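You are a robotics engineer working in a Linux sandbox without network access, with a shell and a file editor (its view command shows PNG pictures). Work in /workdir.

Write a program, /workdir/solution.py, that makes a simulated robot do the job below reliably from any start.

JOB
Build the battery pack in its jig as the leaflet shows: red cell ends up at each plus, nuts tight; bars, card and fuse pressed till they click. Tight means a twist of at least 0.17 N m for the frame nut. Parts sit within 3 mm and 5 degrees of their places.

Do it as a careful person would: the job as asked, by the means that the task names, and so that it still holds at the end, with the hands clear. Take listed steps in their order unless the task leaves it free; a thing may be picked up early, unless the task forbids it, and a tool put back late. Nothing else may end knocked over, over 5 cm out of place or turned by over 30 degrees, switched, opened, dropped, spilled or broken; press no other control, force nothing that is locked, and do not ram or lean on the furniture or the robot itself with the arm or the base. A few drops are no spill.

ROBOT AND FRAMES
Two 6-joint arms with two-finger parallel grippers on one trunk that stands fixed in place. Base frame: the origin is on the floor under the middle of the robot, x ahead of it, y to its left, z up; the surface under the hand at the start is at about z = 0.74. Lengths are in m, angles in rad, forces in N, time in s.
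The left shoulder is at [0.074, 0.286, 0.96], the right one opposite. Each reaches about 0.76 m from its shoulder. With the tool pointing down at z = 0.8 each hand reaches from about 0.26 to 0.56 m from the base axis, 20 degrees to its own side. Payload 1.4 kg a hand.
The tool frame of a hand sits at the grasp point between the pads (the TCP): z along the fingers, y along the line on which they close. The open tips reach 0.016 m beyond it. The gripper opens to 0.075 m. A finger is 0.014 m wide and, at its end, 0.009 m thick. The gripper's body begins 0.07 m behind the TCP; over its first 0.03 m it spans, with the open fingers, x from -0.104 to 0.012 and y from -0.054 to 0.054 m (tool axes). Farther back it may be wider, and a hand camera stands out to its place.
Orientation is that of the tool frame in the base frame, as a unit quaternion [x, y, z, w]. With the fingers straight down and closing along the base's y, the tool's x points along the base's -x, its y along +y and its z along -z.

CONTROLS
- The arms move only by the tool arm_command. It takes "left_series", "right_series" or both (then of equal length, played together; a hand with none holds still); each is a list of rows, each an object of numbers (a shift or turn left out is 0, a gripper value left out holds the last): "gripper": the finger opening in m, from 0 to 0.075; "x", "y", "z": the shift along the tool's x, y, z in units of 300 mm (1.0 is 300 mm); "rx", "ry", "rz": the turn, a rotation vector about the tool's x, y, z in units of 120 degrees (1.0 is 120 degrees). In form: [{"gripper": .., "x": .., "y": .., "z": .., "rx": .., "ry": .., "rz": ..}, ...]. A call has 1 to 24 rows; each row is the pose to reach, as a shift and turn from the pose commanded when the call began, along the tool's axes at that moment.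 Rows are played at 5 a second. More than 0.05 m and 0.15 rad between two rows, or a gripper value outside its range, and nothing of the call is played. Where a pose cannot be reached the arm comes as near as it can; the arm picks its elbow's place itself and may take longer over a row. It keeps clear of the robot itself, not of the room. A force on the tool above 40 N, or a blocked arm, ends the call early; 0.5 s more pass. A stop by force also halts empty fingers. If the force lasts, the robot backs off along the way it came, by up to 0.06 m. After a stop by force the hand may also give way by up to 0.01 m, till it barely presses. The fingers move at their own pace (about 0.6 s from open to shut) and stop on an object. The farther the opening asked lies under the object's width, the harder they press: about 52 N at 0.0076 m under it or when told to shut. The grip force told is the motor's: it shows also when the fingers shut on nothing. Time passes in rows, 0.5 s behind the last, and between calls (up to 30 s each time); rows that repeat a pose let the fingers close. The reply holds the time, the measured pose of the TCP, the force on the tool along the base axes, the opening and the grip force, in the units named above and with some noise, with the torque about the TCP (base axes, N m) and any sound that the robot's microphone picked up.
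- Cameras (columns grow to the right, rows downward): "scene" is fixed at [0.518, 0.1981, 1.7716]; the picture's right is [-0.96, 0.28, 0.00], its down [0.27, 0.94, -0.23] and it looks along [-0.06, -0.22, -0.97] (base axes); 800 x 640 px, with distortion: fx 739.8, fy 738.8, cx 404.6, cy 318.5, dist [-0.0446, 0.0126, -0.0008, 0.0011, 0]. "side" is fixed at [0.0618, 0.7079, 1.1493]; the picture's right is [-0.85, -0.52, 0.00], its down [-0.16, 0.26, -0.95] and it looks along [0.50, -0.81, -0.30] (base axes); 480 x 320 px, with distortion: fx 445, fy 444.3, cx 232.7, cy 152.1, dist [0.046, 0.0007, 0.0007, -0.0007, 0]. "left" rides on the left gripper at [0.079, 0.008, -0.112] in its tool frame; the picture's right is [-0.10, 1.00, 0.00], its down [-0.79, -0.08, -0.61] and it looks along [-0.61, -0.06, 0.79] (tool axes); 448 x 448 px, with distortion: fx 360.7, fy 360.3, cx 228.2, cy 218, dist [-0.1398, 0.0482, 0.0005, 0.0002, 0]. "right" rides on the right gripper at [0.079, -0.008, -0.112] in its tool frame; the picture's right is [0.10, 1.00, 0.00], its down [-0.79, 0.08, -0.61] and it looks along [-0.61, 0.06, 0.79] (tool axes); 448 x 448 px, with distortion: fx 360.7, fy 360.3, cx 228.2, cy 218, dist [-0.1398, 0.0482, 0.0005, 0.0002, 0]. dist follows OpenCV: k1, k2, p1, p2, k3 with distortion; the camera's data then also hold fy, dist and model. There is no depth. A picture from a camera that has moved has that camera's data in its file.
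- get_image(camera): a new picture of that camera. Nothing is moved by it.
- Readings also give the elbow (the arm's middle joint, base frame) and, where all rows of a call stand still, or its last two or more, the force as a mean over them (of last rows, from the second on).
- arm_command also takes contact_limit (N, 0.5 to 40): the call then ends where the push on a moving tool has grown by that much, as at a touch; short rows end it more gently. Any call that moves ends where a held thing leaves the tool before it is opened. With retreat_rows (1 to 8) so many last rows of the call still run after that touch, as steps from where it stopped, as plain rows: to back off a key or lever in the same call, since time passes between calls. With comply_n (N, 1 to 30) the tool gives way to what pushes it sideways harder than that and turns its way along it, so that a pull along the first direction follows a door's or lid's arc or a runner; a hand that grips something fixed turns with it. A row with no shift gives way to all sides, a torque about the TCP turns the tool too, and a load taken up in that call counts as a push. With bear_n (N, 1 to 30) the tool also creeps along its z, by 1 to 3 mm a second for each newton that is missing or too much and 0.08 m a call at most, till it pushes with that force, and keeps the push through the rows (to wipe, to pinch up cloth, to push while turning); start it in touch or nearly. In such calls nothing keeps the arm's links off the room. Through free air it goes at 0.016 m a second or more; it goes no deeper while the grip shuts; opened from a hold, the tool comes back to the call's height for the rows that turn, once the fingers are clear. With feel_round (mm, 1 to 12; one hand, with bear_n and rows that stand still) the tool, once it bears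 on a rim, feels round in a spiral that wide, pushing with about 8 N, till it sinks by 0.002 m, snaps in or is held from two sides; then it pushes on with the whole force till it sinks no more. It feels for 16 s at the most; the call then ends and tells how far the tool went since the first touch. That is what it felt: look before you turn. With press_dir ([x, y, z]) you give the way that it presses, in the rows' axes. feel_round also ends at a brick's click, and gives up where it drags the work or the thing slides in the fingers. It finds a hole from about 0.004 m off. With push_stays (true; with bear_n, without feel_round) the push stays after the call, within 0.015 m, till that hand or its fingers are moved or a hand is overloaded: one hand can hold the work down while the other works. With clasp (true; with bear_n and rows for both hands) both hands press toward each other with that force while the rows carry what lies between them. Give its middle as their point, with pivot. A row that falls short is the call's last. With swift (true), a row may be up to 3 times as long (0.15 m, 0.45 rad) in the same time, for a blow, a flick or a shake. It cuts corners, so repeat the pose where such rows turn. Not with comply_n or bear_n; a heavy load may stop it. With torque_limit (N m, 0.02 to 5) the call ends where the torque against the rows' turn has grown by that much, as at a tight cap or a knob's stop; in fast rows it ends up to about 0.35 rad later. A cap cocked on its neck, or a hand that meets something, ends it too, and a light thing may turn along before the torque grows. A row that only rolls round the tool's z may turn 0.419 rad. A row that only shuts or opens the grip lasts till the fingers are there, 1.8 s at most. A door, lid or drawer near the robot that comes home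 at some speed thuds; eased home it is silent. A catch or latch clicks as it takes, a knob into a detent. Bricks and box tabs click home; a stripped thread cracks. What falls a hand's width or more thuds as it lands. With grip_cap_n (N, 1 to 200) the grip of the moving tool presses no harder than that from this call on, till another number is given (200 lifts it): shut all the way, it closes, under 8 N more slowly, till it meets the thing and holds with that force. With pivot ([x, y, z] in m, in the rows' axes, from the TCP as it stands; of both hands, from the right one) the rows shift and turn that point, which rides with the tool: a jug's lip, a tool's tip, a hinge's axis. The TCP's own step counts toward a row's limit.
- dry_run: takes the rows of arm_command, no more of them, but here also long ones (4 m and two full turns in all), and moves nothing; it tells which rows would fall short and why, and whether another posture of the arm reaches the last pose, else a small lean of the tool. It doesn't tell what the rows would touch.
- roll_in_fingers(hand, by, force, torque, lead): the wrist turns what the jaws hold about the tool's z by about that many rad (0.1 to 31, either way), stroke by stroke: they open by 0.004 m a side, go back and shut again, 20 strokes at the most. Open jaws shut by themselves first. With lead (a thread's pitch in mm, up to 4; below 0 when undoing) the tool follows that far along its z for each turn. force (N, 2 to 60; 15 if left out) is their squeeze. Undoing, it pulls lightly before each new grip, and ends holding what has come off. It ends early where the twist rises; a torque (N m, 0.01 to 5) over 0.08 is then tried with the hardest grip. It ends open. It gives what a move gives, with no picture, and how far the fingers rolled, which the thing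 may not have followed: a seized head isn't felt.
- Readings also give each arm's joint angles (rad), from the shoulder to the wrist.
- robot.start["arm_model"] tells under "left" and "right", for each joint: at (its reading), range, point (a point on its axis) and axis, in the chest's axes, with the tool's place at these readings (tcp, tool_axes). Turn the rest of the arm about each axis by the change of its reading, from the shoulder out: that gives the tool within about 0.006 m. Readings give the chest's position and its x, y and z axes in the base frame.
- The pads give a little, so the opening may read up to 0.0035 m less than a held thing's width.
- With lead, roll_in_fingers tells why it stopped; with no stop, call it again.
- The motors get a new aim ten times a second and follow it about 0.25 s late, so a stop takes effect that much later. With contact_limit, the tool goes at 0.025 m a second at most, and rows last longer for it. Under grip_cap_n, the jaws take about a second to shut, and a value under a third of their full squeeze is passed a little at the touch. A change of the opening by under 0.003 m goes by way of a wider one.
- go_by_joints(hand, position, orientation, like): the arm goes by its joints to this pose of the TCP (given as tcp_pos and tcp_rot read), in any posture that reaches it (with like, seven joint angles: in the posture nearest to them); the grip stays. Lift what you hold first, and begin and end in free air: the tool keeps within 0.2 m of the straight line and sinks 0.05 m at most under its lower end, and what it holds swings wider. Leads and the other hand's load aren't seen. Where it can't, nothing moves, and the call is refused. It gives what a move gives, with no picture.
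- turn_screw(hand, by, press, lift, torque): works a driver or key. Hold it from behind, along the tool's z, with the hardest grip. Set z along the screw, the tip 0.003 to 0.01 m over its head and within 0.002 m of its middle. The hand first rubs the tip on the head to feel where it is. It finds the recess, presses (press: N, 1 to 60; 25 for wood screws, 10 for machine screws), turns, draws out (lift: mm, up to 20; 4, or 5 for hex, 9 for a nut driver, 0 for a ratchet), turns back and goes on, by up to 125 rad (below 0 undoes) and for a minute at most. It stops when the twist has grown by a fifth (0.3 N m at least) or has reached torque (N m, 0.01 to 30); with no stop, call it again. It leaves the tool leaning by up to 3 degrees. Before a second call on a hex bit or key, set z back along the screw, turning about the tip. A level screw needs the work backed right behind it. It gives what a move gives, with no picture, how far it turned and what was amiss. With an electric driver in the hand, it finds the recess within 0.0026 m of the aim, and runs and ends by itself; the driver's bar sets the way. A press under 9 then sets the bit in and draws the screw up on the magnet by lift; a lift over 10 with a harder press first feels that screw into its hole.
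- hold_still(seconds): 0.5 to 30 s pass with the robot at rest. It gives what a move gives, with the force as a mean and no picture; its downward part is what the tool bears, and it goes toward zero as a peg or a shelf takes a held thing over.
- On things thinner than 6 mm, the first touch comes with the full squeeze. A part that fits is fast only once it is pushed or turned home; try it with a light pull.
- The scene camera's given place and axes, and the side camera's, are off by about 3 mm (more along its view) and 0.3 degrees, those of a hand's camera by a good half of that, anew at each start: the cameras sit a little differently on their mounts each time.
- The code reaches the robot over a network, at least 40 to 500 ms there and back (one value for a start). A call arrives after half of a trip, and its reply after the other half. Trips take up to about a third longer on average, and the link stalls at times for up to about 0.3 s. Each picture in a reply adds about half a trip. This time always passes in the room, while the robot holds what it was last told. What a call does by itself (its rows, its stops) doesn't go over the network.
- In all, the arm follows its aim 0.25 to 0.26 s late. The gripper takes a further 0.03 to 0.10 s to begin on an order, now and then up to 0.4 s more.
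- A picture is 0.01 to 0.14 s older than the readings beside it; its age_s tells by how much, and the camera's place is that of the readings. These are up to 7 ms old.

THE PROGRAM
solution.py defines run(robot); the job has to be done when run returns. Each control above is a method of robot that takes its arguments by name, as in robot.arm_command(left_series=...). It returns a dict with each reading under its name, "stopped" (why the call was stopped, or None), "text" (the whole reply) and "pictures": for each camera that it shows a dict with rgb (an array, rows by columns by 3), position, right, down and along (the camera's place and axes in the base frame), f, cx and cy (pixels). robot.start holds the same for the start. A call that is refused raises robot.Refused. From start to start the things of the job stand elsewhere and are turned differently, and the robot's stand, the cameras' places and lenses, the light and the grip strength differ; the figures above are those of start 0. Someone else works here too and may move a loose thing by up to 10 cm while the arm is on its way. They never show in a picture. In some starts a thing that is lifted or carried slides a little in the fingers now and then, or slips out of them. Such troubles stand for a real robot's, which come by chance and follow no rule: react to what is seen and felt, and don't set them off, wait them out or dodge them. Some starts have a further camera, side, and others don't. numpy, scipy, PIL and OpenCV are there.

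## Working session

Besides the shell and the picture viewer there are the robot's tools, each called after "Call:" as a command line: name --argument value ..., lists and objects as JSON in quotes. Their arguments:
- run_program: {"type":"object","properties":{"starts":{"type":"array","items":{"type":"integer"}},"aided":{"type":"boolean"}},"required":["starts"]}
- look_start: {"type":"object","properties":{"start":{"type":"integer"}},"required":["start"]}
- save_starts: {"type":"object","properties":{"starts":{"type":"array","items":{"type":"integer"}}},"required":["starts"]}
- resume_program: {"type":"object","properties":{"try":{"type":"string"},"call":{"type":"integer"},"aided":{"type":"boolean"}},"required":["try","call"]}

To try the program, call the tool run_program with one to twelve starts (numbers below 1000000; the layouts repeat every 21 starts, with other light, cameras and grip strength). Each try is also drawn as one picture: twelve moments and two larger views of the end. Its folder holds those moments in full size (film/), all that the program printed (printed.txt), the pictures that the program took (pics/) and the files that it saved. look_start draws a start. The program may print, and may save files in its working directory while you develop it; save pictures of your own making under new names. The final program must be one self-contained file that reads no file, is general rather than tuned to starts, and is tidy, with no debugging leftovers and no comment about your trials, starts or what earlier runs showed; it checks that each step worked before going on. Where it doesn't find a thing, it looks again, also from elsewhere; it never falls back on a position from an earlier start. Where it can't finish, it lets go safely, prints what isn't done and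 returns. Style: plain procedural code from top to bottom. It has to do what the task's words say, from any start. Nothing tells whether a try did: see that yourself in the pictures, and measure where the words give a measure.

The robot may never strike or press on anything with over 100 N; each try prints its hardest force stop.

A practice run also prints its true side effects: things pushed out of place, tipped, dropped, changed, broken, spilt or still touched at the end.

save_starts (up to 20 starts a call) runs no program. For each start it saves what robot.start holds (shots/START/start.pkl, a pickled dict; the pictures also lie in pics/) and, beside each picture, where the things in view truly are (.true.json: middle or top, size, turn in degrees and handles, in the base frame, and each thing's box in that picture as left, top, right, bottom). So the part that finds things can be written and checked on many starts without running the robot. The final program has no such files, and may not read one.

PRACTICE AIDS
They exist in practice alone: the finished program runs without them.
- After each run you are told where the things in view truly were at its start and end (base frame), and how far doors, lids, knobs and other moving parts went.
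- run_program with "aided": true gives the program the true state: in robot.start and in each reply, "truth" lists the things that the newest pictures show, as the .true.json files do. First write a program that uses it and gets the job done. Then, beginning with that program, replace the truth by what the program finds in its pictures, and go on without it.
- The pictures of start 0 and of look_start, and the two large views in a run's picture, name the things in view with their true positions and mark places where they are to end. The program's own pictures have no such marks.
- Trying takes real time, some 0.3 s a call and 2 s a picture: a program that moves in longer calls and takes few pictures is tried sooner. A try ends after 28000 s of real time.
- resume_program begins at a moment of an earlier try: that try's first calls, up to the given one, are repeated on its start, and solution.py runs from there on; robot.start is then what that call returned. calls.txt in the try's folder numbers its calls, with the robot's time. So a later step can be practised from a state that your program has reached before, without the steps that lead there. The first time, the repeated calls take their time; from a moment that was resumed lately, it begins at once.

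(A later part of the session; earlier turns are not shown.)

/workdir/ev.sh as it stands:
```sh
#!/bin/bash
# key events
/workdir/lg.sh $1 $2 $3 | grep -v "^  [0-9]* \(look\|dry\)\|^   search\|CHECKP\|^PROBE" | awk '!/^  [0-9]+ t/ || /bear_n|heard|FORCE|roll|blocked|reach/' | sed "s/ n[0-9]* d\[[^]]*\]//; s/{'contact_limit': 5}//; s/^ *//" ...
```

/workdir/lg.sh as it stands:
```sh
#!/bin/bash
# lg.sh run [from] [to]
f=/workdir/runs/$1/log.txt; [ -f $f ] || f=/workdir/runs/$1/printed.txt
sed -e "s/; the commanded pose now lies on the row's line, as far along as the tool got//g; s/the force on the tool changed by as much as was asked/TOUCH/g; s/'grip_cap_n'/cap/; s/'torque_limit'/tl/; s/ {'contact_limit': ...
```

```bash
cd /workdir; grep -H "TRIAL\|TROUBLE" runs/031_*/log.txt | sed 's/runs.031_start//; s/.log.txt//' | cut -c1-150
```

```text
168:TRIAL card edge roll 0.05 aim -0.6 n67 h 6.8 7.5 [1.3 0.3 7.3][0.3 -0.2 -0.0]
168:TRIAL card edge roll 0.05 aim -3.0 n84 h 2.8 2.4 [-1.2 -2.3 2.1][-0.5 0.8 -0.2]
168:TRIAL fuse edge roll 0.1 aim -0.6 n134 h 8.4 8.5 [1.1 -0.4 8.3][0.7 -0.5 -0.4]
168:TRIAL fuse edge roll 0 aim -3.0 n149 h 7.7 7.5 [1.6 0.4 7.3][0.6 -1.2 -0.4]
168:TRIAL fuse edge roll 0.1 aim -1.8 n166 h 7.4 7.1 [1.8 0.4 6.8][1.3 -0.8 -0.1]
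171:TRIAL card edge roll 0.05 aim -0.6 n138 h 5.4 5.5 [3.5 -0.9 5.4][-0.1 -0.4 -0.1]
171:TRIAL card edge roll 0.05 aim -3.0 n155 h 4.3 3.7 [-5.8 -4.3 3.0][-1.0 1.4 0.3]
171:TROUBLE the card has shifted too far in the fingers
171:TROUBLE the card slipped out of the fingers
171:TROUBLE the card is not where it was
171:TROUBLE the card cannot be reached
171:TROUBLE the card is not where it was
171:TROUBLE the card cannot be reached
171:TROUBLE the fingers missed the card
172:TRIAL card edge roll 0.05 aim -0.6 n71 h 14.1 13.9 [-1.0 3.7 12.6][2.4 0.7 -0.2]
172:TRIAL card edge roll 0.05 aim -3.0 n85 h 13.3 13.7 [-1.2 5.2 13.1][1.1 0.6 -0.2]
172:TROUBLE the right hand is held up
172:TROUBLE the card does not go into its place
172:TRIAL fuse edge roll 0.1 aim -0.6 n500 h 4.1 4.3 [-0.6 0.3 4.1][0.3 -0.8 -0.1]
172:TRIAL fuse edge roll 0 aim -3.0 n519 h 3.6 3.7 [1.0 -0.6 3.6][0.1 -0.4 -0.1]
172:TRIAL fuse edge roll 0.1 aim -1.8 n535 h 9.4 9.3 [0.1 4.1 9.1][0.8 -0.7 0.4]
177:TRIAL card edge roll 0.05 aim -0.6 n68 h 15.2 14.1 [6.7 1.8 13.9][0.3 -1.6 -0.2]
177:TRIAL card edge roll 0.05 aim -3.0 n87 h 14.2 13.7 [-1.7 4.4 12.7][1.8 0.1 -0.3]
177:TROUBLE the card does not go into its place
177:TROUBLE the card does not go into its place
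177:TROUBLE the card does not go into its place
181:TRIAL card edge roll 0.05 aim -0.6 n82 h 5.7 6.7 [3.3 0.9 6.4][0.6 -0.8 -0.6]
181:TRIAL card edge roll 0.05 aim -3.0 n100 h 3.8 4.6 [-6.0 -1.5 4.2][-0.6 1.8 0.2]
181:TROUBLE the card is not fast in its place
181:TROUBLE the fingers missed the card
181:TRIAL fuse edge roll 0.1 aim -0.6 n251 h 10.7 11.8 [-0.5 2.1 11.7][0.2 -0.7 -0.3]
181:TRIAL fuse edge roll 0 aim -3.0 n271 h 10.9 11.0 [0.3 -0.3 11.0][-0.1 -0.7 -0.5]
181:TRIAL fuse edge roll 0.1 aim -1.8 n284 h 11.2 11.4 [-0.5 3.3 11.2][0.8 0.2 0.5]
185:TRIAL card edge roll 0.05 aim -0.6 n79 h 13.9 13.7 [1.0 4.5 12.8][1.2 -13.2 -0.1]
185:TRIAL card edge roll 0.05 aim -3.0 n96 h 13.1 13.5 [1.1 2.6 12.7][0.9 -13.0 -0.1]
185:TROUBLE the fuse is not where it was
185:TRIAL fuse edge roll 0.1 aim -0.6 n233 h 8.0 8.3 [3.0 0.8 8.1][-0.4 -1.5 -1.1]
185:TRIAL fuse edge roll 0 aim -3.0 n249 h 7.3 7.5 [2.8 -0.4 7.5][-0.0 -0.2 0.1]
185:TRIAL fuse edge roll 0.1 aim -1.8 n266 h 11.9 11.8 [1.3 -0.1 11.7][0.2 -1.2 -0.2]
185:TROUBLE the fuse does not go into its place
185:TROUBLE the fingers missed the fuse
239:TROUBLE the right hand is held up
239:TROUBLE the card does not go into its place
239:TROUBLE the card slipped out of the fingers
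239:TROUBLE the card does not go into its place
239:TROUBLE the card does not go into its place
245:TRIAL card face roll 0.05 aim -0.6 n70 h 13.5 13.7 [0.8 0.5 13.3][-0.3 -8.7 -0.2]
245:TRIAL card face roll 0.05 aim -3.0 n85 h 13.5 12.7 [0.7 -1.7 11.7][-1.5 -8.5 -0.0]
245:TRIAL fuse face roll 0.1 aim -0.6 n223 h 13.4 13.3 [-1.8 -4.4 12.4][-1.3 -10.2 -0.2]
245:TRIAL fuse face roll 0 aim -3.0 n239 h 12.5 12.4 [1.2 0.2 11.8][-0.2 -10.7 0.0]
245:TRIAL fuse face roll 0.1 aim -1.8 n258 h 12.7 12.7 [0.8 -1.4 11.9][-0.8 -10.7 -0.3]
260:TRIAL card face roll 0.05 aim -0.6 n77 h 16.4 16.0 [1.3 -2.3 15.4][-0.4 -8.6 0.1]
260:TRIAL card face roll 0.05 aim -3.0 n94 h 15.7 15.7 [-1.0 -5.7 14.7][-1.4 -8.4 0.1]
260:TROUBLE the right arm was stopped: stopped in row 3 (right hand): the force on the tool passed its limit at 45 N (the readings are from after the 
260:TRIAL fuse face roll 0.1 aim -0.6 n366 h 11.7 10.5 [2.1 1.8 9.8][0.2 -10.6 -0.2]
260:TRIAL fuse face roll 0 aim -3.0 n383 h 7.6 6.5 [0.1 1.3 5.7][0.8 -9.9 0.1]
260:TROUBLE the right hand is held up
260:TROUBLE the fuse does not go into its place
266:TRIAL card face roll 0.05 aim -0.6 n73 h 14.8 15.6 [-0.6 -2.7 14.6][-1.5 -8.4 -0.2]
266:TRIAL card face roll 0.05 aim -3.0 n91 h 5.5 5.9 [-0.2 0.5 5.6][-0.3 -8.2 -0.1]
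266:TROUBLE the right arm was stopped: stopped in row 4 (right hand): the force on the tool passed its limit at 42 N (the readings are from after the 
266:TROUBLE the right arm was stopped: stopped in row 3 (right hand): the force on the tool passed its limit at 41 N (the readings are from after the 
266:TROUBLE the right arm was stopped: stopped in row 3 (right hand): the force on the tool passed its limit at 41 N (the readings are from after the 
266:TROUBLE the right arm was stopped: stopped in row 4 (right hand): the force on the tool passed its limit at 50 N (the readings are from after the 
266:TROUBLE the right arm was stopped: stopped in row 3 (right hand): the force on the tool passed its limit at 48 N (the readings are from after the 
266:TROUBLE the right arm was stopped: stopped in row 3 (right hand): the force on the tool passed its limit at 48 N (the readings are from after the 
266:TROUBLE the right arm was stopped: stopped in row 4 (right hand): the force on the tool passed its limit at 55 N (the readings are from after the 
266:TROUBLE the right arm was stopped: stopped in row 3 (right hand): the force on the tool passed its limit at 52 N (the readings are from after the 
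266:TROUBLE the right arm was stopped: stopped in row 3 (right hand): the force on the tool passed its limit at 47 N (the readings are from after the 
266:TROUBLE the right arm was stopped: stopped in row 4 (right hand): the force on the tool passed its limit at 49 N (the readings are from after the 
266:TROUBLE the right arm was stopped: stopped in row 2 (right hand): the force on the tool passed its limit at 56 N (the readings are from after the 
266:TROUBLE the right arm was stopped: stopped in row 3 (right hand): the force on the tool passed its limit at 42 N (the readings are from after the 
266:TROUBLE the right arm was stopped: stopped in row 4 (right hand): the force on the tool passed its limit at 59 N (the readings are from after the 
266:TROUBLE the right arm was stopped: stopped in row 3 (right hand): the force on the tool passed its limit at 40 N (the readings are from after the 
266:TROUBLE the right arm was stopped: stopped in row 3 (right hand): the force on the tool passed its limit at 51 N (the readings are from after the 
266:TROUBLE the right arm was stopped: stopped in row 4 (right hand): the force on the tool passed its limit at 47 N (the readings are from after the 
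266:TROUBLE the right arm was stopped: stopped in row 3 (right hand): the force on the tool passed its limit at 42 N (the readings are from after the 
266:TROUBLE the right arm was stopped: stopped in row 3 (right hand): the force on the tool passed its limit at 41 N (the readings are from after the 
266:TROUBLE the right arm was stopped: stopped in row 4 (right hand): the force on the tool passed its limit at 58 N (the readings are from after the 
266:TROUBLE the right arm was stopped: stopped in row 3 (right hand): the force on the tool passed its limit at 57 N (the readings are from after the 
266:TROUBLE the right arm was stopped: stopped in row 3 (right hand): the force on the tool passed its limit at 44 N (the readings are from after the 
281:TRIAL card face roll 0.05 aim -0.6 n91 h 12.9 13.2 [-0.4 -1.0 12.3][-1.1 -9.1 -0.1]
281:TRIAL card face roll 0.05 aim -3.0 n108 h 5.3 5.8 [-0.2 2.4 5.4][0.1 -8.6 -0.0]
281:TRIAL fuse face roll 0.1 aim -0.6 n469 h 8.6 8.9 [-0.3 -1.1 8.1][-0.9 -10.5 -0.1]
281:TRIAL fuse face roll 0 aim -3.0 n485 h 13.6 11.0 [-0.6 -1.0 10.3][-0.5 -9.4 -0.1]
281:TRIAL fuse face roll 0.1 aim -1.8 n503 h 15.1 15.3 [5.0 3.8 14.6][-0.5 -10.7 -0.5]
287:TRIAL card face roll 0.05 aim -0.6 n72 h 16.4 16.5 [1.8 -1.5 16.0][-0.3 -9.1 -0.3]
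287:TRIAL card face roll 0.05 aim -3.0 n89 h 15.8 16.2 [-0.0 -4.4 15.2][-1.4 -9.0 -0.4]
287:TROUBLE the right hand is held up
287:TRIAL fuse face roll 0.1 aim -0.6 n226 h 8.2 7.7 [-0.1 1.0 7.1][0.3 -10.1 0.2]
287:TRIAL fuse face roll 0 aim -3.0 n242 h 12.5 12.2 [-2.0 -2.6 11.5][-0.5 -9.8 -0.0]
287:TRIAL fuse face roll 0.1 aim -1.8 n260 h 8.0 7.6 [-0.3 0.9 7.0][0.2 -10.3 0.3]
287:TROUBLE the fuse is not fast in its place
287:TROUBLE the fuse is stuck in the pack
287:TROUBLE the fuse is not fast in its place
```

```bash
cd /workdir; for k in 177 239; do echo == $k; W=150 ./ev.sh 031_start$k | grep -v "^[0-9]* t" | sed -n '5,75p'; done
```

```text
== 177
in? True holder out 1.0 [0.3 -0.7 0.6][0.0 0.6 0.3]
SEAT hold 105 real 316
PICK w61 to holder lean 0.00 card right at[486.2 -202.8 737.7] cost 6.5 legs 1 pitch 44/45 pad[-6.0 0 30.0]
AIM [-0.6 0] 12.7
SLID card 1.4
lower card [-0.4 2.2 16.0] -> [4.1 2.7 15.6][2.4 -1.4 -0.5]
bear_down card [4.1 2.7 15.6] -> [7.3 2.7 16.0][3.7 -2.6 -0.8]
lower card [-0.8 1.9 15.0] -> [7.8 1.1 14.9][0.4 -2.5 -0.5]
TRIAL card edge roll 0.05 aim -0.6 n68 h 15.2 14.1 [6.7 1.8 13.9][0.3 -1.6 -0.2]
AIM [-3.0 0] 12.7
lower card [-3.0 3.0 16.4] -> [-1.4 1.8 12.0][3.2 -0.5 -0.3]
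bear_down card [-1.4 1.8 12.0] -> [-1.2 3.5 11.2][5.0 -1.3 -1.0]
lower card [-0.2 2.7 12.4] -> [0.1 3.5 13.2][1.9 -0.5 -0.7]
TRIAL card edge roll 0.05 aim -3.0 n87 h 14.2 13.7 [-1.7 4.4 12.7][1.8 0.1 -0.3]
AIM [-1.8 0] 12.7
lower card [-1.6 2.2 16.6] -> [-1.0 1.0 15.2][2.2 -0.2 -0.2]
bear_down card [-1.0 1.0 15.2] -> [5.3 2.5 15.4][3.2 -2.1 -0.3]
lower card [-0.6 1.4 14.3] -> [1.1 0.7 14.9][0.3 -0.6 0.2]
SLID card 1.4
in? False card out 14.4 [-5.0 1.1 14.1][0.3 4.7 0.6]
AIM [-0.6 0] 13.4
lower card [-0.4 2.6 17.0] -> [3.7 2.8 14.1][2.6 -1.6 -0.6]
bear_down card [3.7 2.8 14.1] -> [7.4 2.9 14.7][3.6 -3.2 -0.9]
lower card [-0.1 0.9 13.6] -> [3.5 0.9 13.9][0.5 -1.2 -0.4]
in? False card out 13.5 [2.4 1.5 13.3][0.3 -0.6 -0.3]
AIM [-3.0 0] 13.4
lower card [-3.4 2.7 16.7] -> [1.4 3.0 15.2][3.1 -1.0 -0.6]
bear_down card [1.4 3.0 15.2] -> [7.0 1.2 14.8][4.1 -2.8 -1.2]
lower card [0.7 -2.7 13.6] -> [9.3 -1.2 13.7][0.6 -3.4 -1.6]
in? False card out 14.0 [9.7 -0.9 13.5][0.5 -4.1 -1.5]
AIM [-1.8 0] 13.4
lower card [-1.5 2.4 17.4] -> [3.0 3.6 15.8][3.2 -1.2 -0.5]
bear_down card [3.0 3.6 15.8] -> [7.7 2.9 15.5][4.6 -2.5 -1.2]
lower card [-0.1 1.9 14.0] -> [5.6 1.0 14.4][0.7 -1.9 -0.4]
in? False card out 14.1 [6.1 1.0 13.7][0.6 -2.0 -0.3]
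AIM [0.6 0] 13.4
lower card [0.4 2.6 16.8] -> [8.7 4.2 14.5][3.9 -2.7 -1.1]
bear_down card [8.7 4.2 14.5] -> [13.1 3.7 15.5][5.1 -3.9 -1.4]
lower card [1.5 0.6 13.8] -> [7.2 0.9 14.3][0.3 -2.1 -0.9]
in? False card out 13.7 [7.7 1.2 13.5][0.3 -2.3 -1.0]
AIM [-4.2 0] 13.4
lower card [-4.7 2.4 17.2] -> [-3.8 3.4 11.6][2.9 -0.3 -0.4]
bear_down card [-3.8 3.4 11.6] -> [-3.7 4.6 11.0][5.2 -0.8 -0.8]
lower card [-2.8 5.0 12.1] -> [-2.4 5.3 12.0][4.5 -0.7 -0.9]
in? False card out 14.2 [-3.6 6.5 11.9][4.4 -0.5 -0.7]
AIM [-1.2 0] 13.4
lower card [-1.1 2.3 16.8] -> [3.2 3.6 15.8][2.9 -1.0 -0.2]
bear_down card [3.2 3.6 15.8] -> [8.0 1.9 14.5][3.8 -2.7 -0.9]
lower card [0.7 0.4 13.8] -> [6.6 0.4 14.5][0.4 -1.8 -0.7]
in? False card out 13.9 [7.1 0.3 13.7][0.3 -1.7 -0.7]
AIM [-2.4 0] 13.4
lower card [-2.1 3.2 17.4] -> [-1.6 2.1 15.5][2.6 -0.7 -0.2]
bear_down card [-1.6 2.1 15.5] -> [5.9 2.6 15.6][4.3 -2.5 -1.1]
lower card [-0.4 -0.1 14.3] -> [6.5 -0.2 14.2][0.4 -2.1 -0.9]
in? False card out 13.9 [6.0 0.7 13.6][0.4 -1.8 -0.8]
TROUBLE the card does not go into its place
CLEAR HANDS
PUT card [486.6 -203.5 737.6]
AIM [-1.8 0] 13.6
lower card [-2.1 -2.3 17.1] -> [3.4 -1.5 15.2][-2.3 11.5 -0.2]
bear_down card [3.4 -1.5 15.2] -> [11.6 2.5 14.4][-2.3 9.3 -0.6]
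lower card [1.9 -0.2 14.2] -> [10.4 0.9 14.1][-0.2 10.4 -0.3]
in? False card out 14.6 [10.8 0.2 14.2][-0.3 10.5 -0.3]
AIM [-0.6 0] 13.6
lower card [-1.6 -2.6 17.0] -> [11.4 1.6 14.6][-1.9 10.1 -0.3]
bear_down card [11.4 1.6 14.6] -> [19.7 5.3 14.1][-1.9 8.3 -0.7]
lower card [1.2 0.6 14.2] -> [16.1 1.9 14.0][-0.1 8.8 -0.2]
in? False card out 14.5 [16.5 1.5 14.3][-0.1 8.9 -0.2]
AIM [-3.0 0] 13.6
lower card [-3.8 -2.6 17.4] -> [4.6 -1.7 15.0][-2.5 11.6 -0.4]
bear_down card [4.6 -1.7 15.0] -> [12.6 4.1 13.7][-2.2 9.5 -0.5]
== 239
bear_down holder [-1.6 -2.0 1.5] -> [-0.6 -0.9 1.4][-1.1 0.4 0.2]
bear_down holder [-0.6 -0.9 1.4] -> [-1.8 -0.4 1.0][-1.3 1.0 0.2]
bear_down holder [-1.8 -0.4 1.0] -> [0.9 0.6 2.0][-0.9 0.5 -0.2]
in? True holder out 2.3 [0.5 1.5 1.6][-0.3 0.3 -0.2]
in? True holder out 1.0 [0.8 1.2 0.7][0.1 0.2 -0.1]
SEAT hold 145 real 402
PICK w6 to holder lean -0.23 card right at[446.9 -418.9 744.2] cost 48.4 legs 1 pitch 5/5 pad[0.0 0 34.0]
AIM [-0.6 0] 13.7
SLID card 6.0
TROUBLE the right hand is held up
CLEAR HANDS
PUT card [448.1 -418.4 744.3]
AIM [-1.8 0] 13.6
SLID card 6.0
lower card [-1.3 -2.3 17.5] -> [-0.8 -0.3 13.7][-2.1 -8.8 0.1]
bear_down card [-0.8 -0.3 13.7] -> [0 1.8 12.6][-2.8 -9.0 0.3]
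lower card [-0.6 -0.5 12.7] -> [-0.7 0.5 12.6][-0.4 -8.3 0]
in? False card out 12.2 [-0.1 1.2 11.9][0.2 -8.6 0.2]
AIM [-0.6 0] 13.6
lower card [0.5 -2.3 18.3] -> [-0.6 0.5 12.2][-2.3 -8.0 0.6]
bear_down card [-0.6 0.5 12.2] -> [0.0 1.4 10.9][-3.3 -8.0 0.5]
lower card [-0.3 -0.8 9.9] -> [-0.2 -0.3 9.8][-0.4 -8.3 0.1]
in? False card out 10.7 [0.2 1.2 10.2][-0.5 -8.4 0.2]
AIM [-3.0 0] 13.6
lower card [-0.8 -3.2 16.7] -> [-0.6 -2.6 17.2][-3.1 -9.1 0.2]
bear_down card [-0.6 -2.6 17.2] -> [-0.2 -1.6 16.1][-4.0 -9.2 0.4]
lower card [0.3 -1.8 17.5] -> [0.3 -1.7 18.0][-0.5 -8.5 -0.2]
in? False card out 18.7 [0.0 -1.9 18.2][-0.6 -8.6 -0.4]
AIM [-1.8 0] 16.6
lower card [-0.5 -2.9 20.7] -> [-0.6 -3.2 16.5][-3.0 -8.4 0.1]
bear_down card [-0.6 -3.2 16.5] -> [0 -0.5 15.3][-3.8 -8.5 0.4]
lower card [-0.4 -2.3 15.8] -> [0 -0.7 12.1][-0.3 -8.7 0.4]
in? False card out 12.8 [-0.1 0.1 12.4][-0.2 -8.8 0.4]
AIM [0.6 0] 16.6
lower card [1.2 -2.1 20.3] -> [0 -0.9 15.3][-2.5 -8.4 0.3]
bear_down card [0 -0.9 15.3] -> [0.9 1.1 11.4][-3.2 -8.4 0.6]
lower card [0.2 -1.0 11.0] -> [0.1 0 10.4][-0.7 -8.6 0.2]
in? False card out 11.4 [0.1 0.9 10.9][-0.6 -8.7 0.2]
AIM [-4.2 0] 16.6
lower card [-3.5 -2.2 20.7] -> [-3.6 -2.2 18.9][-2.9 -8.6 0.2]
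bear_down card [-3.6 -2.2 18.9] -> [-0.4 -0.1 15.9][-3.4 -9.1 0.6]
lower card [-0.6 -1.5 14.7] -> [-0.4 0.3 12.9][-0.3 -8.5 0.3]
in? False card out 13.3 [-0.2 0.8 12.9][-0.4 -8.5 0.3]
AIM [-1.2 0] 16.6
lower card [-1.0 -2.5 20.3] -> [-0.3 -3.6 16.7][-2.9 -8.7 0.2]
bear_down card [-0.3 -3.6 16.7] -> [0.2 -1.8 16.3][-3.8 -8.5 0.5]
lower card [0.5 -1.8 17.5] -> [0.3 -1.8 17.8][-0.7 -8.7 0]
in? False card out 18.8 [0.3 -1.4 18.2][-0.8 -8.9 0]
AIM [-2.4 0] 16.6
lower card [-1.2 -2.4 20.7] -> [-1.9 -1.8 19.0][-2.3 -8.2 0.3]
bear_down card [-1.9 -1.8 19.0] -> [0.2 0.4 11.8][-3.0 -8.5 0.5]
lower card [-0.1 -1.4 11.5] -> [-0.1 -1.2 11.0][-0.5 -8.3 0.1]
in? False card out 12.1 [0.1 0.8 11.6][-0.5 -8.4 0.4]
TROUBLE the card does not go into its place
PUT card [447.8 -418.2 744.5]
TROUBLE the card slipped out of the fingers
LOSE card [423.0 -406.5 788.2]
PICK w61 to node lean -0.00 card right at[362.4 -409.3 743.3] cost 38.4 legs 2 pitch 15/15 pad[7.0 0 30.0]
PUT card [364.9 -381.6 743.3]
lower card [-0.4 -1.3 10.5] -> [0.1 -1.7 -1.7][-0.4 0.2 0.2]
PICK w61 to card rack lean -0.23 card right at[365.7 -380.3 743.3] cost 28.4 legs 1 pitch -20/70 pad[7.0 0 30.0]
PUT card [447.6 -418.1 744.5]
AIM [-1.8 0] 13.6
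SLID card 1.4
lower card [-2.8 2.7 17.3] -> [2.9 0.7 13.7][2.2 11.6 0.2]
bear_down card [2.9 0.7 13.7] -> [9.6 -4.6 13.0][1.5 9.6 0.5]
lower card [-0.1 -1.8 12.8] -> [8.0 -3.6 13.9][-0.4 10.6 0.1]
in? False card out 14.7 [7.1 -3.6 14.1][-0.5 11.4 0.1]
AIM [-0.6 0] 13.7
lower card [-1.3 2.1 17.2] -> [2.1 0.4 13.8][2.2 12.3 0.3]
bear_down card [2.1 0.4 13.8] -> [9.9 -4.0 13.3][1.4 10.0 1.0]
```

```bash
cd /workdir && wc -l src/*.py && cat src/j_skills.py
```

```text
    81 src/a_geom.py
   155 src/b_parts.py
   200 src/c_filter.py
    13 src/col.py
   280 src/d_vision.py
   325 src/e_find.py
   385 src/f_plan.py
   203 src/g_move.py
    29 src/h_seats.py
   150 src/i_look.py
   410 src/j_skills.py
  2231 total

# ---------------------------------------------------------------- handling a part

JOLTED = np.array([1, 1, 1.5, 0.03, 0.03, 0.02])
# Where to aim, try by try, across and along the holder.
AIMS = np.array([(0, 0), (0, 0), (-1.3, 0), (1.3, 0), (0, 1.2), (0, -1.2)])
# A hand slides ahead as it touches, so the thin parts are aimed a little short.
SHORT_AIMS = np.outer([-1.8, -0.6, -3, -1.8, 0.6, -4.2, -1.2, -2.4], (1, 0))
# The path on which the holder is slid over the jig's rim.
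ZIGZAG = np.c_[6 * np.sin(np.arange(1, 25) * np.pi / 4), np.minimum(7, 10 * np.sin(np.arange(1, 25) * np.pi / 24)), np.zeros(24)]
# How far a thin part is rolled to set one corner into its slot, and that corner's path across the slot and on to its end.
ROLLS = {"card": 0.05, "fuse": 0.1}
CORNERING = np.c_[-3 * np.sin(np.minimum(np.arange(1, 25), 12) * np.pi / 6), np.clip(np.arange(-11, 13) / 2, 0, 5), np.zeros(24)]
NUT_GAP = 40
# The squeeze (N) and the twist (N m) with which a nut is run down, and with which it is tightened.
RUNNING, TIGHTENING = (15, 0.11), (36, 0.26)
ROCKING = np.outer([0] * 8 + [3, 6, 6, 3, 0, -3, -6, -6, -3, 0, 0], (1, 0, 0))


def look_at(arm, thing, doubt):
    loosen(thing, doubt)
    return look(arm)


def approach(arm, thing, tool, gap):
    """Brings a hand over a pose on a part, and makes sure that the part is still there."""
    before = where(thing)
    travel(arm, raised(before @ tool, HOVER), gap)
    shot = look_at(arm, thing, NUDGED * (1 if thing.parent is world.table else 0.2))
    if thing.not_at and thing.parent is world.table:
        # A part that went astray may lie in another way than it seemed to from afar.
        search(shot, thing, RESTS[thing.kind], 1.05)
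    if thing.found and thing.seen is False:
        lose(thing)
    shift = offset(before, where(thing))
    if not thing.found or length(shift[:3]) > 10 or length(shift[3:]) > 0.25:
        raise Trouble(f"the {thing.kind} is not where it was")
    servo(arm, raised(where(thing) @ tool, 20), 2.5, 0.03)
    look(arm)


def lift(arm, height=HOVER):
    check_move(arm, go(arm, raised(where(arm), height), 15))


def pull_out(arm, holder):
    """Draws a part gently out of the pack, and lets go of it if the pack would come along."""
    thing, goal = arm.held, raised(arm.read, 7)
    for _ in range(5):
        if not play(arm, between(arm.read, goal, 0.7), contact_limit=3)["stopped"] or goal[2, 3] - arm.read[2, 3] < 2.5:
            return
    leave_on(arm, holder)
    set_fingers(arm, thing.width + 2 * SLACK)
    for seat in world.seats:
        seat.presses = 0
    raise Trouble(f"the {thing.kind} is stuck in the pack")


def pick(leg):
    arm, thing, wider = leg.arm, leg.thing, np.array([8, 4, 0])
    costs = crowding(np.array([where(thing) @ leg.grip] * 3), leg.width + wider, room_around(thing))
    gap = leg.width + 2 * SLACK + wider[np.minimum(costs, 9).argmin()]
    approach(arm, thing, leg.grip, gap)
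    servo(arm, where(thing) @ leg.grip, 0.8)
    miss = offset(where(thing) @ leg.grip, where(arm)) * (1, 0, 1, 0, 1, 0)
    set_fingers(arm, 0)
    if abs(arm.gap + 1.5 - leg.width) > 3.5 or arm.gap < 1:
        set_fingers(arm, gap)
        lose(thing)
        raise Trouble(f"the fingers missed the {thing.kind}")
    base = thing.parent
    aside, roll = (0.15, 0.01 + leg.roll / 2) if leg.width > 7 else (1, 0.06)
    lean = 0.012 if base is world.table and not thing.not_at else 0.025
    settle(thing, arm, np.linalg.inv(moved(leg.grip, miss)), [0.5, aside, 0.5, roll, lean, 0.01], PADS)
    arm.held, thing.width, thing.not_at = thing, leg.width, []
    if base.kind == "holder":
        pull_out(arm, base)
    lift(arm)


def hand_over(arm, spot, height, aim=(0, 0)):
    """The pose of a hand that holds its part so high over a spot."""
    return pose((*where(spot.base)[:2, :2] @ aim, height)) @ where(spot.base) @ spot.held @ np.linalg.inv(arm.held.local)


def line_up(arm, spot, aim, rim):
    """Brings the held part to just over the rim of its spot, going by the hand's camera."""
    thing = arm.held
    if spot.base.kind == "holder":
        loosen(spot.base, IN_PLAY)
    look(arm)
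    if not np.isfinite(strain(arm, hand_over(arm, spot, spot.short), 0.4)) or not thing.seen:
        raise Trouble(f"the {thing.kind} has shifted too far in the fingers")
    servo(arm, hand_over(arm, spot, rim + 5, aim), 1.5)
    look(arm)
    servo(arm, hand_over(arm, spot, rim + 2.5, aim), 0.6, 0.008, 5)


def standing_out(thing, spot):
    """How high the part's highest-riding end stands above its place."""
    corners = np.vstack(thing.shape.corners) * (not is_round(thing.kind))
    return (apply(where(thing), corners) - apply(pose_of(spot), corners))[:, 2].max()


def is_in(thing, spot, height):
    return standing_out(thing, spot) < height and length(where(thing)[:2, 3] - pose_of(spot)[:2, 3]) < 4.5


def feel_way(arm, spot):
    """Slides the held part about on the rim of its spot, with a light push, till it drops in."""
    if arm.held.kind != "holder":
        bear_down(arm, 8, feel_round=4)
        return
    lengthwise = np.sign(offset(where(arm.held), pose_of(spot))[1])
    for sign in lengthwise, -lengthwise, lengthwise, -lengthwise:
        if standing_out(arm.held, spot) > 3.2:
            back = offset(where(arm.held), pose_of(spot))[:3] * (1, 1, 0)
            shifts = sign * ZIGZAG + np.minimum(np.linspace(0, 4, 24), 1)[:, None] * back
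            bear_down(arm, 4, shifts @ pose_of(spot)[:3, :3].T)


def drop_in(arm, spot, aim, rim):
    """Lowers a part straight into its spot. A cell would tip in the fingers if it felt for its way."""
    thing = arm.held
    line_up(arm, spot, aim, rim)
    lower(arm, standing_out(thing, spot) + (2 if thing.kind == "holder" else 0.5))
    if standing_out(thing, spot) > spot.rest and not thing.kind.endswith("cell"):
        feel_way(arm, spot)


def tilted(spot, shift, turn):
    """A spot at which the part is held shifted, and turned about its foot."""
    foot = spot.local[:3, 3]
    return Record(**vars(spot) | {"held": pose(foot + shift, turn) @ pose(-foot) @ spot.held})


def slot_in(arm, spot, aim, rim):
    """Sets one corner of a thin part into its slot, slides it to the slot's end, where the other
    corner drops in too, and levels it."""
    thing, roll = arm.held, ROLLS[arm.held.kind]
    if thing.width < 10:
        # The planned lean leaves the fingers more room than they need on a part's faces.
        spot = tilted(spot, (0, 0, 0), (0, -0.35 * np.arcsin(spot.held[0, 2]), 0))
    rolled = {side: tilted(spot, (0, 2.5 * side, 1.4), (roll * side, 0, 0)) for side in BOTH}
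    side = min(BOTH, key=lambda side: strain(arm, hand_over(arm, rolled[side], rim), 0))
    line_up(arm, rolled[side], aim, rim)
    lower(arm, 9)
    bear_down(arm, 3, CORNERING * (1, -side, 0) @ where(spot.base)[:3, :3].T)
    go(arm, hand_over(arm, spot, (where(thing) - pose_of(spot))[2, 3]), 3, contact_limit=8)
    lower(arm, standing_out(thing, spot) + 0.5 - spot.short)


def sink_in(arm, spot):
    """Lowers the held part into a spot, and aims anew where it stays on the rim."""
    thing, clicks, rim = arm.held, world.clicks, spot.depth + bool(spot.short)
    # A cell's foot can be seen only while it is above its neighbours, and a long part may have tipped.
    high = thing.kind.endswith(("cell", "holder", "frame")) and np.isfinite(strain(arm, hand_over(arm, spot, 70)))
    entry = 70 if high else spot.depth + 20
    travel(arm, hand_over(arm, spot, entry))
    for aim in SHORT_AIMS if thing.kind in ROLLS else AIMS:
        (slot_in if thing.kind in ROLLS else drop_in)(arm, spot, aim, rim)
        look(arm)
        if is_in(thing, spot, spot.rest) or world.clicks > clicks:
            return
        rim = np.clip(standing_out(thing, spot) - 1, rim, spot.depth + 4)
        lift(arm, (entry if thing.kind.endswith("cell") else rim + 10) - standing_out(thing, spot))
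    raise Trouble(f"the {thing.kind} does not go into its place")


def leave_on(arm, base):
    thing, arm.held = arm.held, None
    settle(thing, base, np.linalg.inv(where(base)) @ where(thing), JOLTED)


def note_seated(thing, spot, height=0):
    settle(thing, spot.base, raised(spot.local, height), JOLTED * (1, 1, 1 + height / 2, 1, 2, 1))


def let_go(arm, spot, clicked=False):
    thing = arm.held
    ease_off(arm)
    leave_on(arm, spot.base)
    if spot.base is world.table:
        settle(thing, spot.base, spot.local, NUDGED)
    elif clicked or thing.kind in LEANS:
        note_seated(thing, spot, 0 if clicked or spot.base.kind in FIXED else 2)
    set_fingers(arm, thing.width + 2 * SLACK)
    unsettle(arm)
    lift(arm, 25)
    look(arm)


def put_down(arm, spot):
    if spot.depth:
        sink_in(arm, spot)
    else:
        travel(arm, hand_over(arm, spot, 20))
        look(arm)
        servo(arm, hand_over(arm, spot, 11), 2.5)
        lower(arm, 13)
    let_go(arm, spot)


def stroke(arm, nut, angles, squeeze, twist):
    """Grips a nut, turns it clockwise through these angles and lets go. Tells what stopped the turn."""
    axis, start = pose(where(nut)[:3, 3]), where(arm)
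    path = [axis @ pose((0, 0, -0.3 * angle), (0, 0, -angle)) @ np.linalg.inv(axis) @ start for angle in angles]
    reply = play(arm, [arm.read] + [reading_for(arm, tool) for tool in path], 0, grip_cap_n=squeeze, torque_limit=twist)
    play(arm, [arm.read], NUT_GAP, grip_cap_n=200)
    unsettle(arm)
    return reply["stopped"] or ""


def swing(arm, nut, spot, yaws, end):
    """Turns an open hand round a nut to one of these yaws, and looks at it."""
    tools = round_nut(nut, yaws)
    now = (tools[:, :3, 0] @ where(arm)[:3, 0]).argmax()
    steps = np.linspace(now, end, abs(end - now) // 2 + 2).round().astype(int)
    check_move(arm, play(arm, [reading_for(arm, tools[k]) for k in steps[1:]], swift=True))
    loosen(spot.base, 3 * IN_PLAY)
    height = np.clip(nut.local[2, 3] - spot.local[2, 3], 0, spot.rest)
    settle(nut, spot.base, raised(spot.local, height), [0.3, 0.3, 0.8, 0.005, 0.005, 0])
    look(arm)


def tighten(nut, spot):
    """Runs down a nut that sits on its post with a light grip, and then tightens it slowly with a firm one."""
    arm, yaws = plan_strokes(nut)
    entry = strain(arm, raised(round_nut(nut, yaws), HOVER)).argmin()
    approach(arm, nut, np.linalg.inv(where(nut)) @ round_nut(nut, yaws)[entry], NUT_GAP)
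    servo(arm, round_nut(nut, yaws)[entry], 1.5)
    for end in len(yaws) - 1, len(yaws) // 2, 0:
        swing(arm, nut, spot, yaws, end)
    down = tight = False
    for _ in range(450 // len(yaws)):
        if tight or nut.misses:
            break
        servo(arm, round_nut(nut, yaws)[0], 1.2, 0.02, 2)
        stop = stroke(arm, nut, 0.02 * np.arange(1, 24), *TIGHTENING) if down else stroke(arm, nut, yaws[0] - yaws[1:], *RUNNING)
        swing(arm, nut, spot, yaws, 0)
        tight = down and ("torque" in stop or "twist" in stop) and is_in(nut, spot, 3)
        down = bool(stop) or not down and is_in(nut, spot, 0)
    swing(arm, nut, spot, yaws, entry)
    lift(arm)
    return tight


def thumb(thing, spot):
    """Presses on a part with the shut fingers, and rocks it across the holder."""
    arm, tool = plan_press(thing)
    approach(arm, thing, tool, 0)
    servo(arm, raised(where(thing) @ tool, 3), 0.7)
    clicks = world.clicks
    lower(arm, 8)
    if world.clicks == clicks:
        bear_down(arm, 25, ROCKING @ where(thing)[:3, :3].T)
    if world.clicks > clicks:
        note_seated(thing, spot)
    lift(arm, 25)
    look_at(arm, thing, JOLTED * (world.clicks <= clicks))


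def install(arm, seat, spot):
    """Puts the held part in its seat."""
    thing, clicks = arm.held, world.clicks
    sink_in(arm, spot)
    if seat.clicks and world.clicks == clicks and not spot.short:
        bear_down(arm, 20, feel_round=3)
    seat.part, seat.spot, seat.presses = thing, spot, 0
    let_go(arm, spot, world.clicks > clicks)


def has_clicked(seat):
    return seat.clicks and world.clicks > sum(other.clicks for other in world.seats if other.done)


def is_waiting(seat):
    """Tells if a part sits in its seat, and has only to be made fast. A nut is never taken off again."""
    thing = seat.part
    return bool(thing) and (has_clicked(seat) or thing.found and is_in(thing, seat.spot, seat.rest)
                            and (seat.presses < 4 or thing.kind == "nut"))


def fasten(seat):
    """Screws or presses home the part that sits in a seat. If a click is still missing, a part
    that went in before it may have come loose, so those are pressed again too."""
    thing = seat.part
    seat.presses += 1

    def is_home():
        return has_clicked(seat) if seat.clicks else thing.seen is not False and is_in(thing, seat.spot, 2.5)

    if thing.kind != "nut" and not is_home():
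        thumb(thing, seat.spot)
    for other in world.seats if seat.presses == 3 and is_in(thing, seat.spot, 1.5) else []:
        if other.done and other.clicks and not is_home():
            thumb(other.part, other.spot)
    if thing.kind == "nut" and not tighten(thing, seat.spot) or not is_home():
        raise Trouble(f"the {thing.kind} is not fast in its place")
    settle(thing, seat.spot.base, seat.spot.local, [1, 1, 0.3, 0.005, 0.005, 0.005])
    seat.done = thing.found = True


def drag(thing):
    """Slides a part that no grasp can take to where there is more room and reach."""
    way = plan_drag(thing)
    if way is None:
        lose(thing)
        raise Trouble(f"the {thing.kind} cannot be reached")
    arm = way.arm
    approach(arm, thing, way.tool, 0)
    servo(arm, raised(where(thing) @ way.tool, 3 * way.pressed), 1.2)
    start = where(arm)
    if way.pressed:
        lower(arm, 8)
        bear_down(arm, 6, np.linspace(0, 1, 24)[:, None] * (reading_for(arm, pose(way.shift) @ where(arm)) - arm.read)[:3, 3])
    else:
        go(arm, pose(way.shift) @ start, 5, contact_limit=12)
        go(arm, pose(-5 * way.shift / length(way.shift)) @ where(arm))
    went = (where(arm) - start)[:3, 3] * (1, 1, 0)
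    settle(thing, world.table, np.linalg.inv(where(world.table)) @ pose(went) @ where(thing), 2 * NUDGED)
    lift(arm, 25)
    shot = look(arm)
    if where(thing)[2, 2] < 0.85 or not thing.seen:
        thing.seen = None
        search_all(shot, [thing], None, [1.05])


def note_trouble(trouble):
    print(trouble)
    for arm in world.arms:
        arm.failures.append(where(arm))


def clear_hands():
    """After a trouble: sets down what a hand still holds, and takes the hands up."""
    for arm in world.arms:
        for _ in range(2):
            if arm.held and has_hold(arm):
                try:
                    lift(arm, 25)
                    put_down(arm, spare_spot(arm))
                except world.faults as trouble:
                    note_trouble(trouble)
        if arm.held:
            thing = arm.held
            if has_hold(arm):
                go(arm, raised(where(arm), table_level() - where(arm)[2, 3]), 3, contact_limit=5)
            leave_on(arm, world.table)
            lose(thing)
            set_fingers(arm, thing.width + 2 * SLACK)
        if where(arm)[2, 3] < table_level() + 130:
            go(arm, raised(where(arm), HOVER), 15)


def advance(seat):
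    """Takes the next step toward filling a seat."""
    if is_waiting(seat):
        fasten(seat)
        return
    survey()
    things = [thing for thing in known() if thing.kind == seat.kind and is_loose(thing)]
    if is_waiting(seat):
        return
    if not things:
        raise Trouble(f"no {seat.kind} is to be seen")
    leg = choose_leg(things, seat) or plan_fetch(things[0])
    if leg is None:
        drag(things[0])
        return
    pick(leg)
    if leg.spot is None:
        look(leg.arm)
        put_down(leg.arm, spare_spot(leg.arm))
    elif leg.spot.base.kind == seat.base:
        install(leg.arm, seat, leg.spot)
    else:
        put_down(leg.arm, leg.spot)


def attempt(step, *arguments):
    """Runs a step, and frees the hands if it goes wrong."""
    try:
        step(*arguments)
    except world.faults as trouble:
        note_trouble(trouble)
        clear_hands()


def fill_seats():
    """Fills the seats in their order, as far as that works."""
    while not all(seat.done for seat in world.seats):
        seat = next(seat for seat in world.seats if not seat.done)
        if seat.tries == 18:
            return
        seat.tries += 1
        attempt(advance, seat)


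def run(robot):
    try:
        set_up(robot)
        attempt(get_bearings)
        fill_seats()
        for arm in 2 * world.arms:
            attempt(park, arm)
    except world.faults as trouble:
        print(trouble)
    left = [seat.kind for seat in world.seats if not seat.done]
    print("Not done: " + ", ".join(left) if left else "The battery pack is built.")
```

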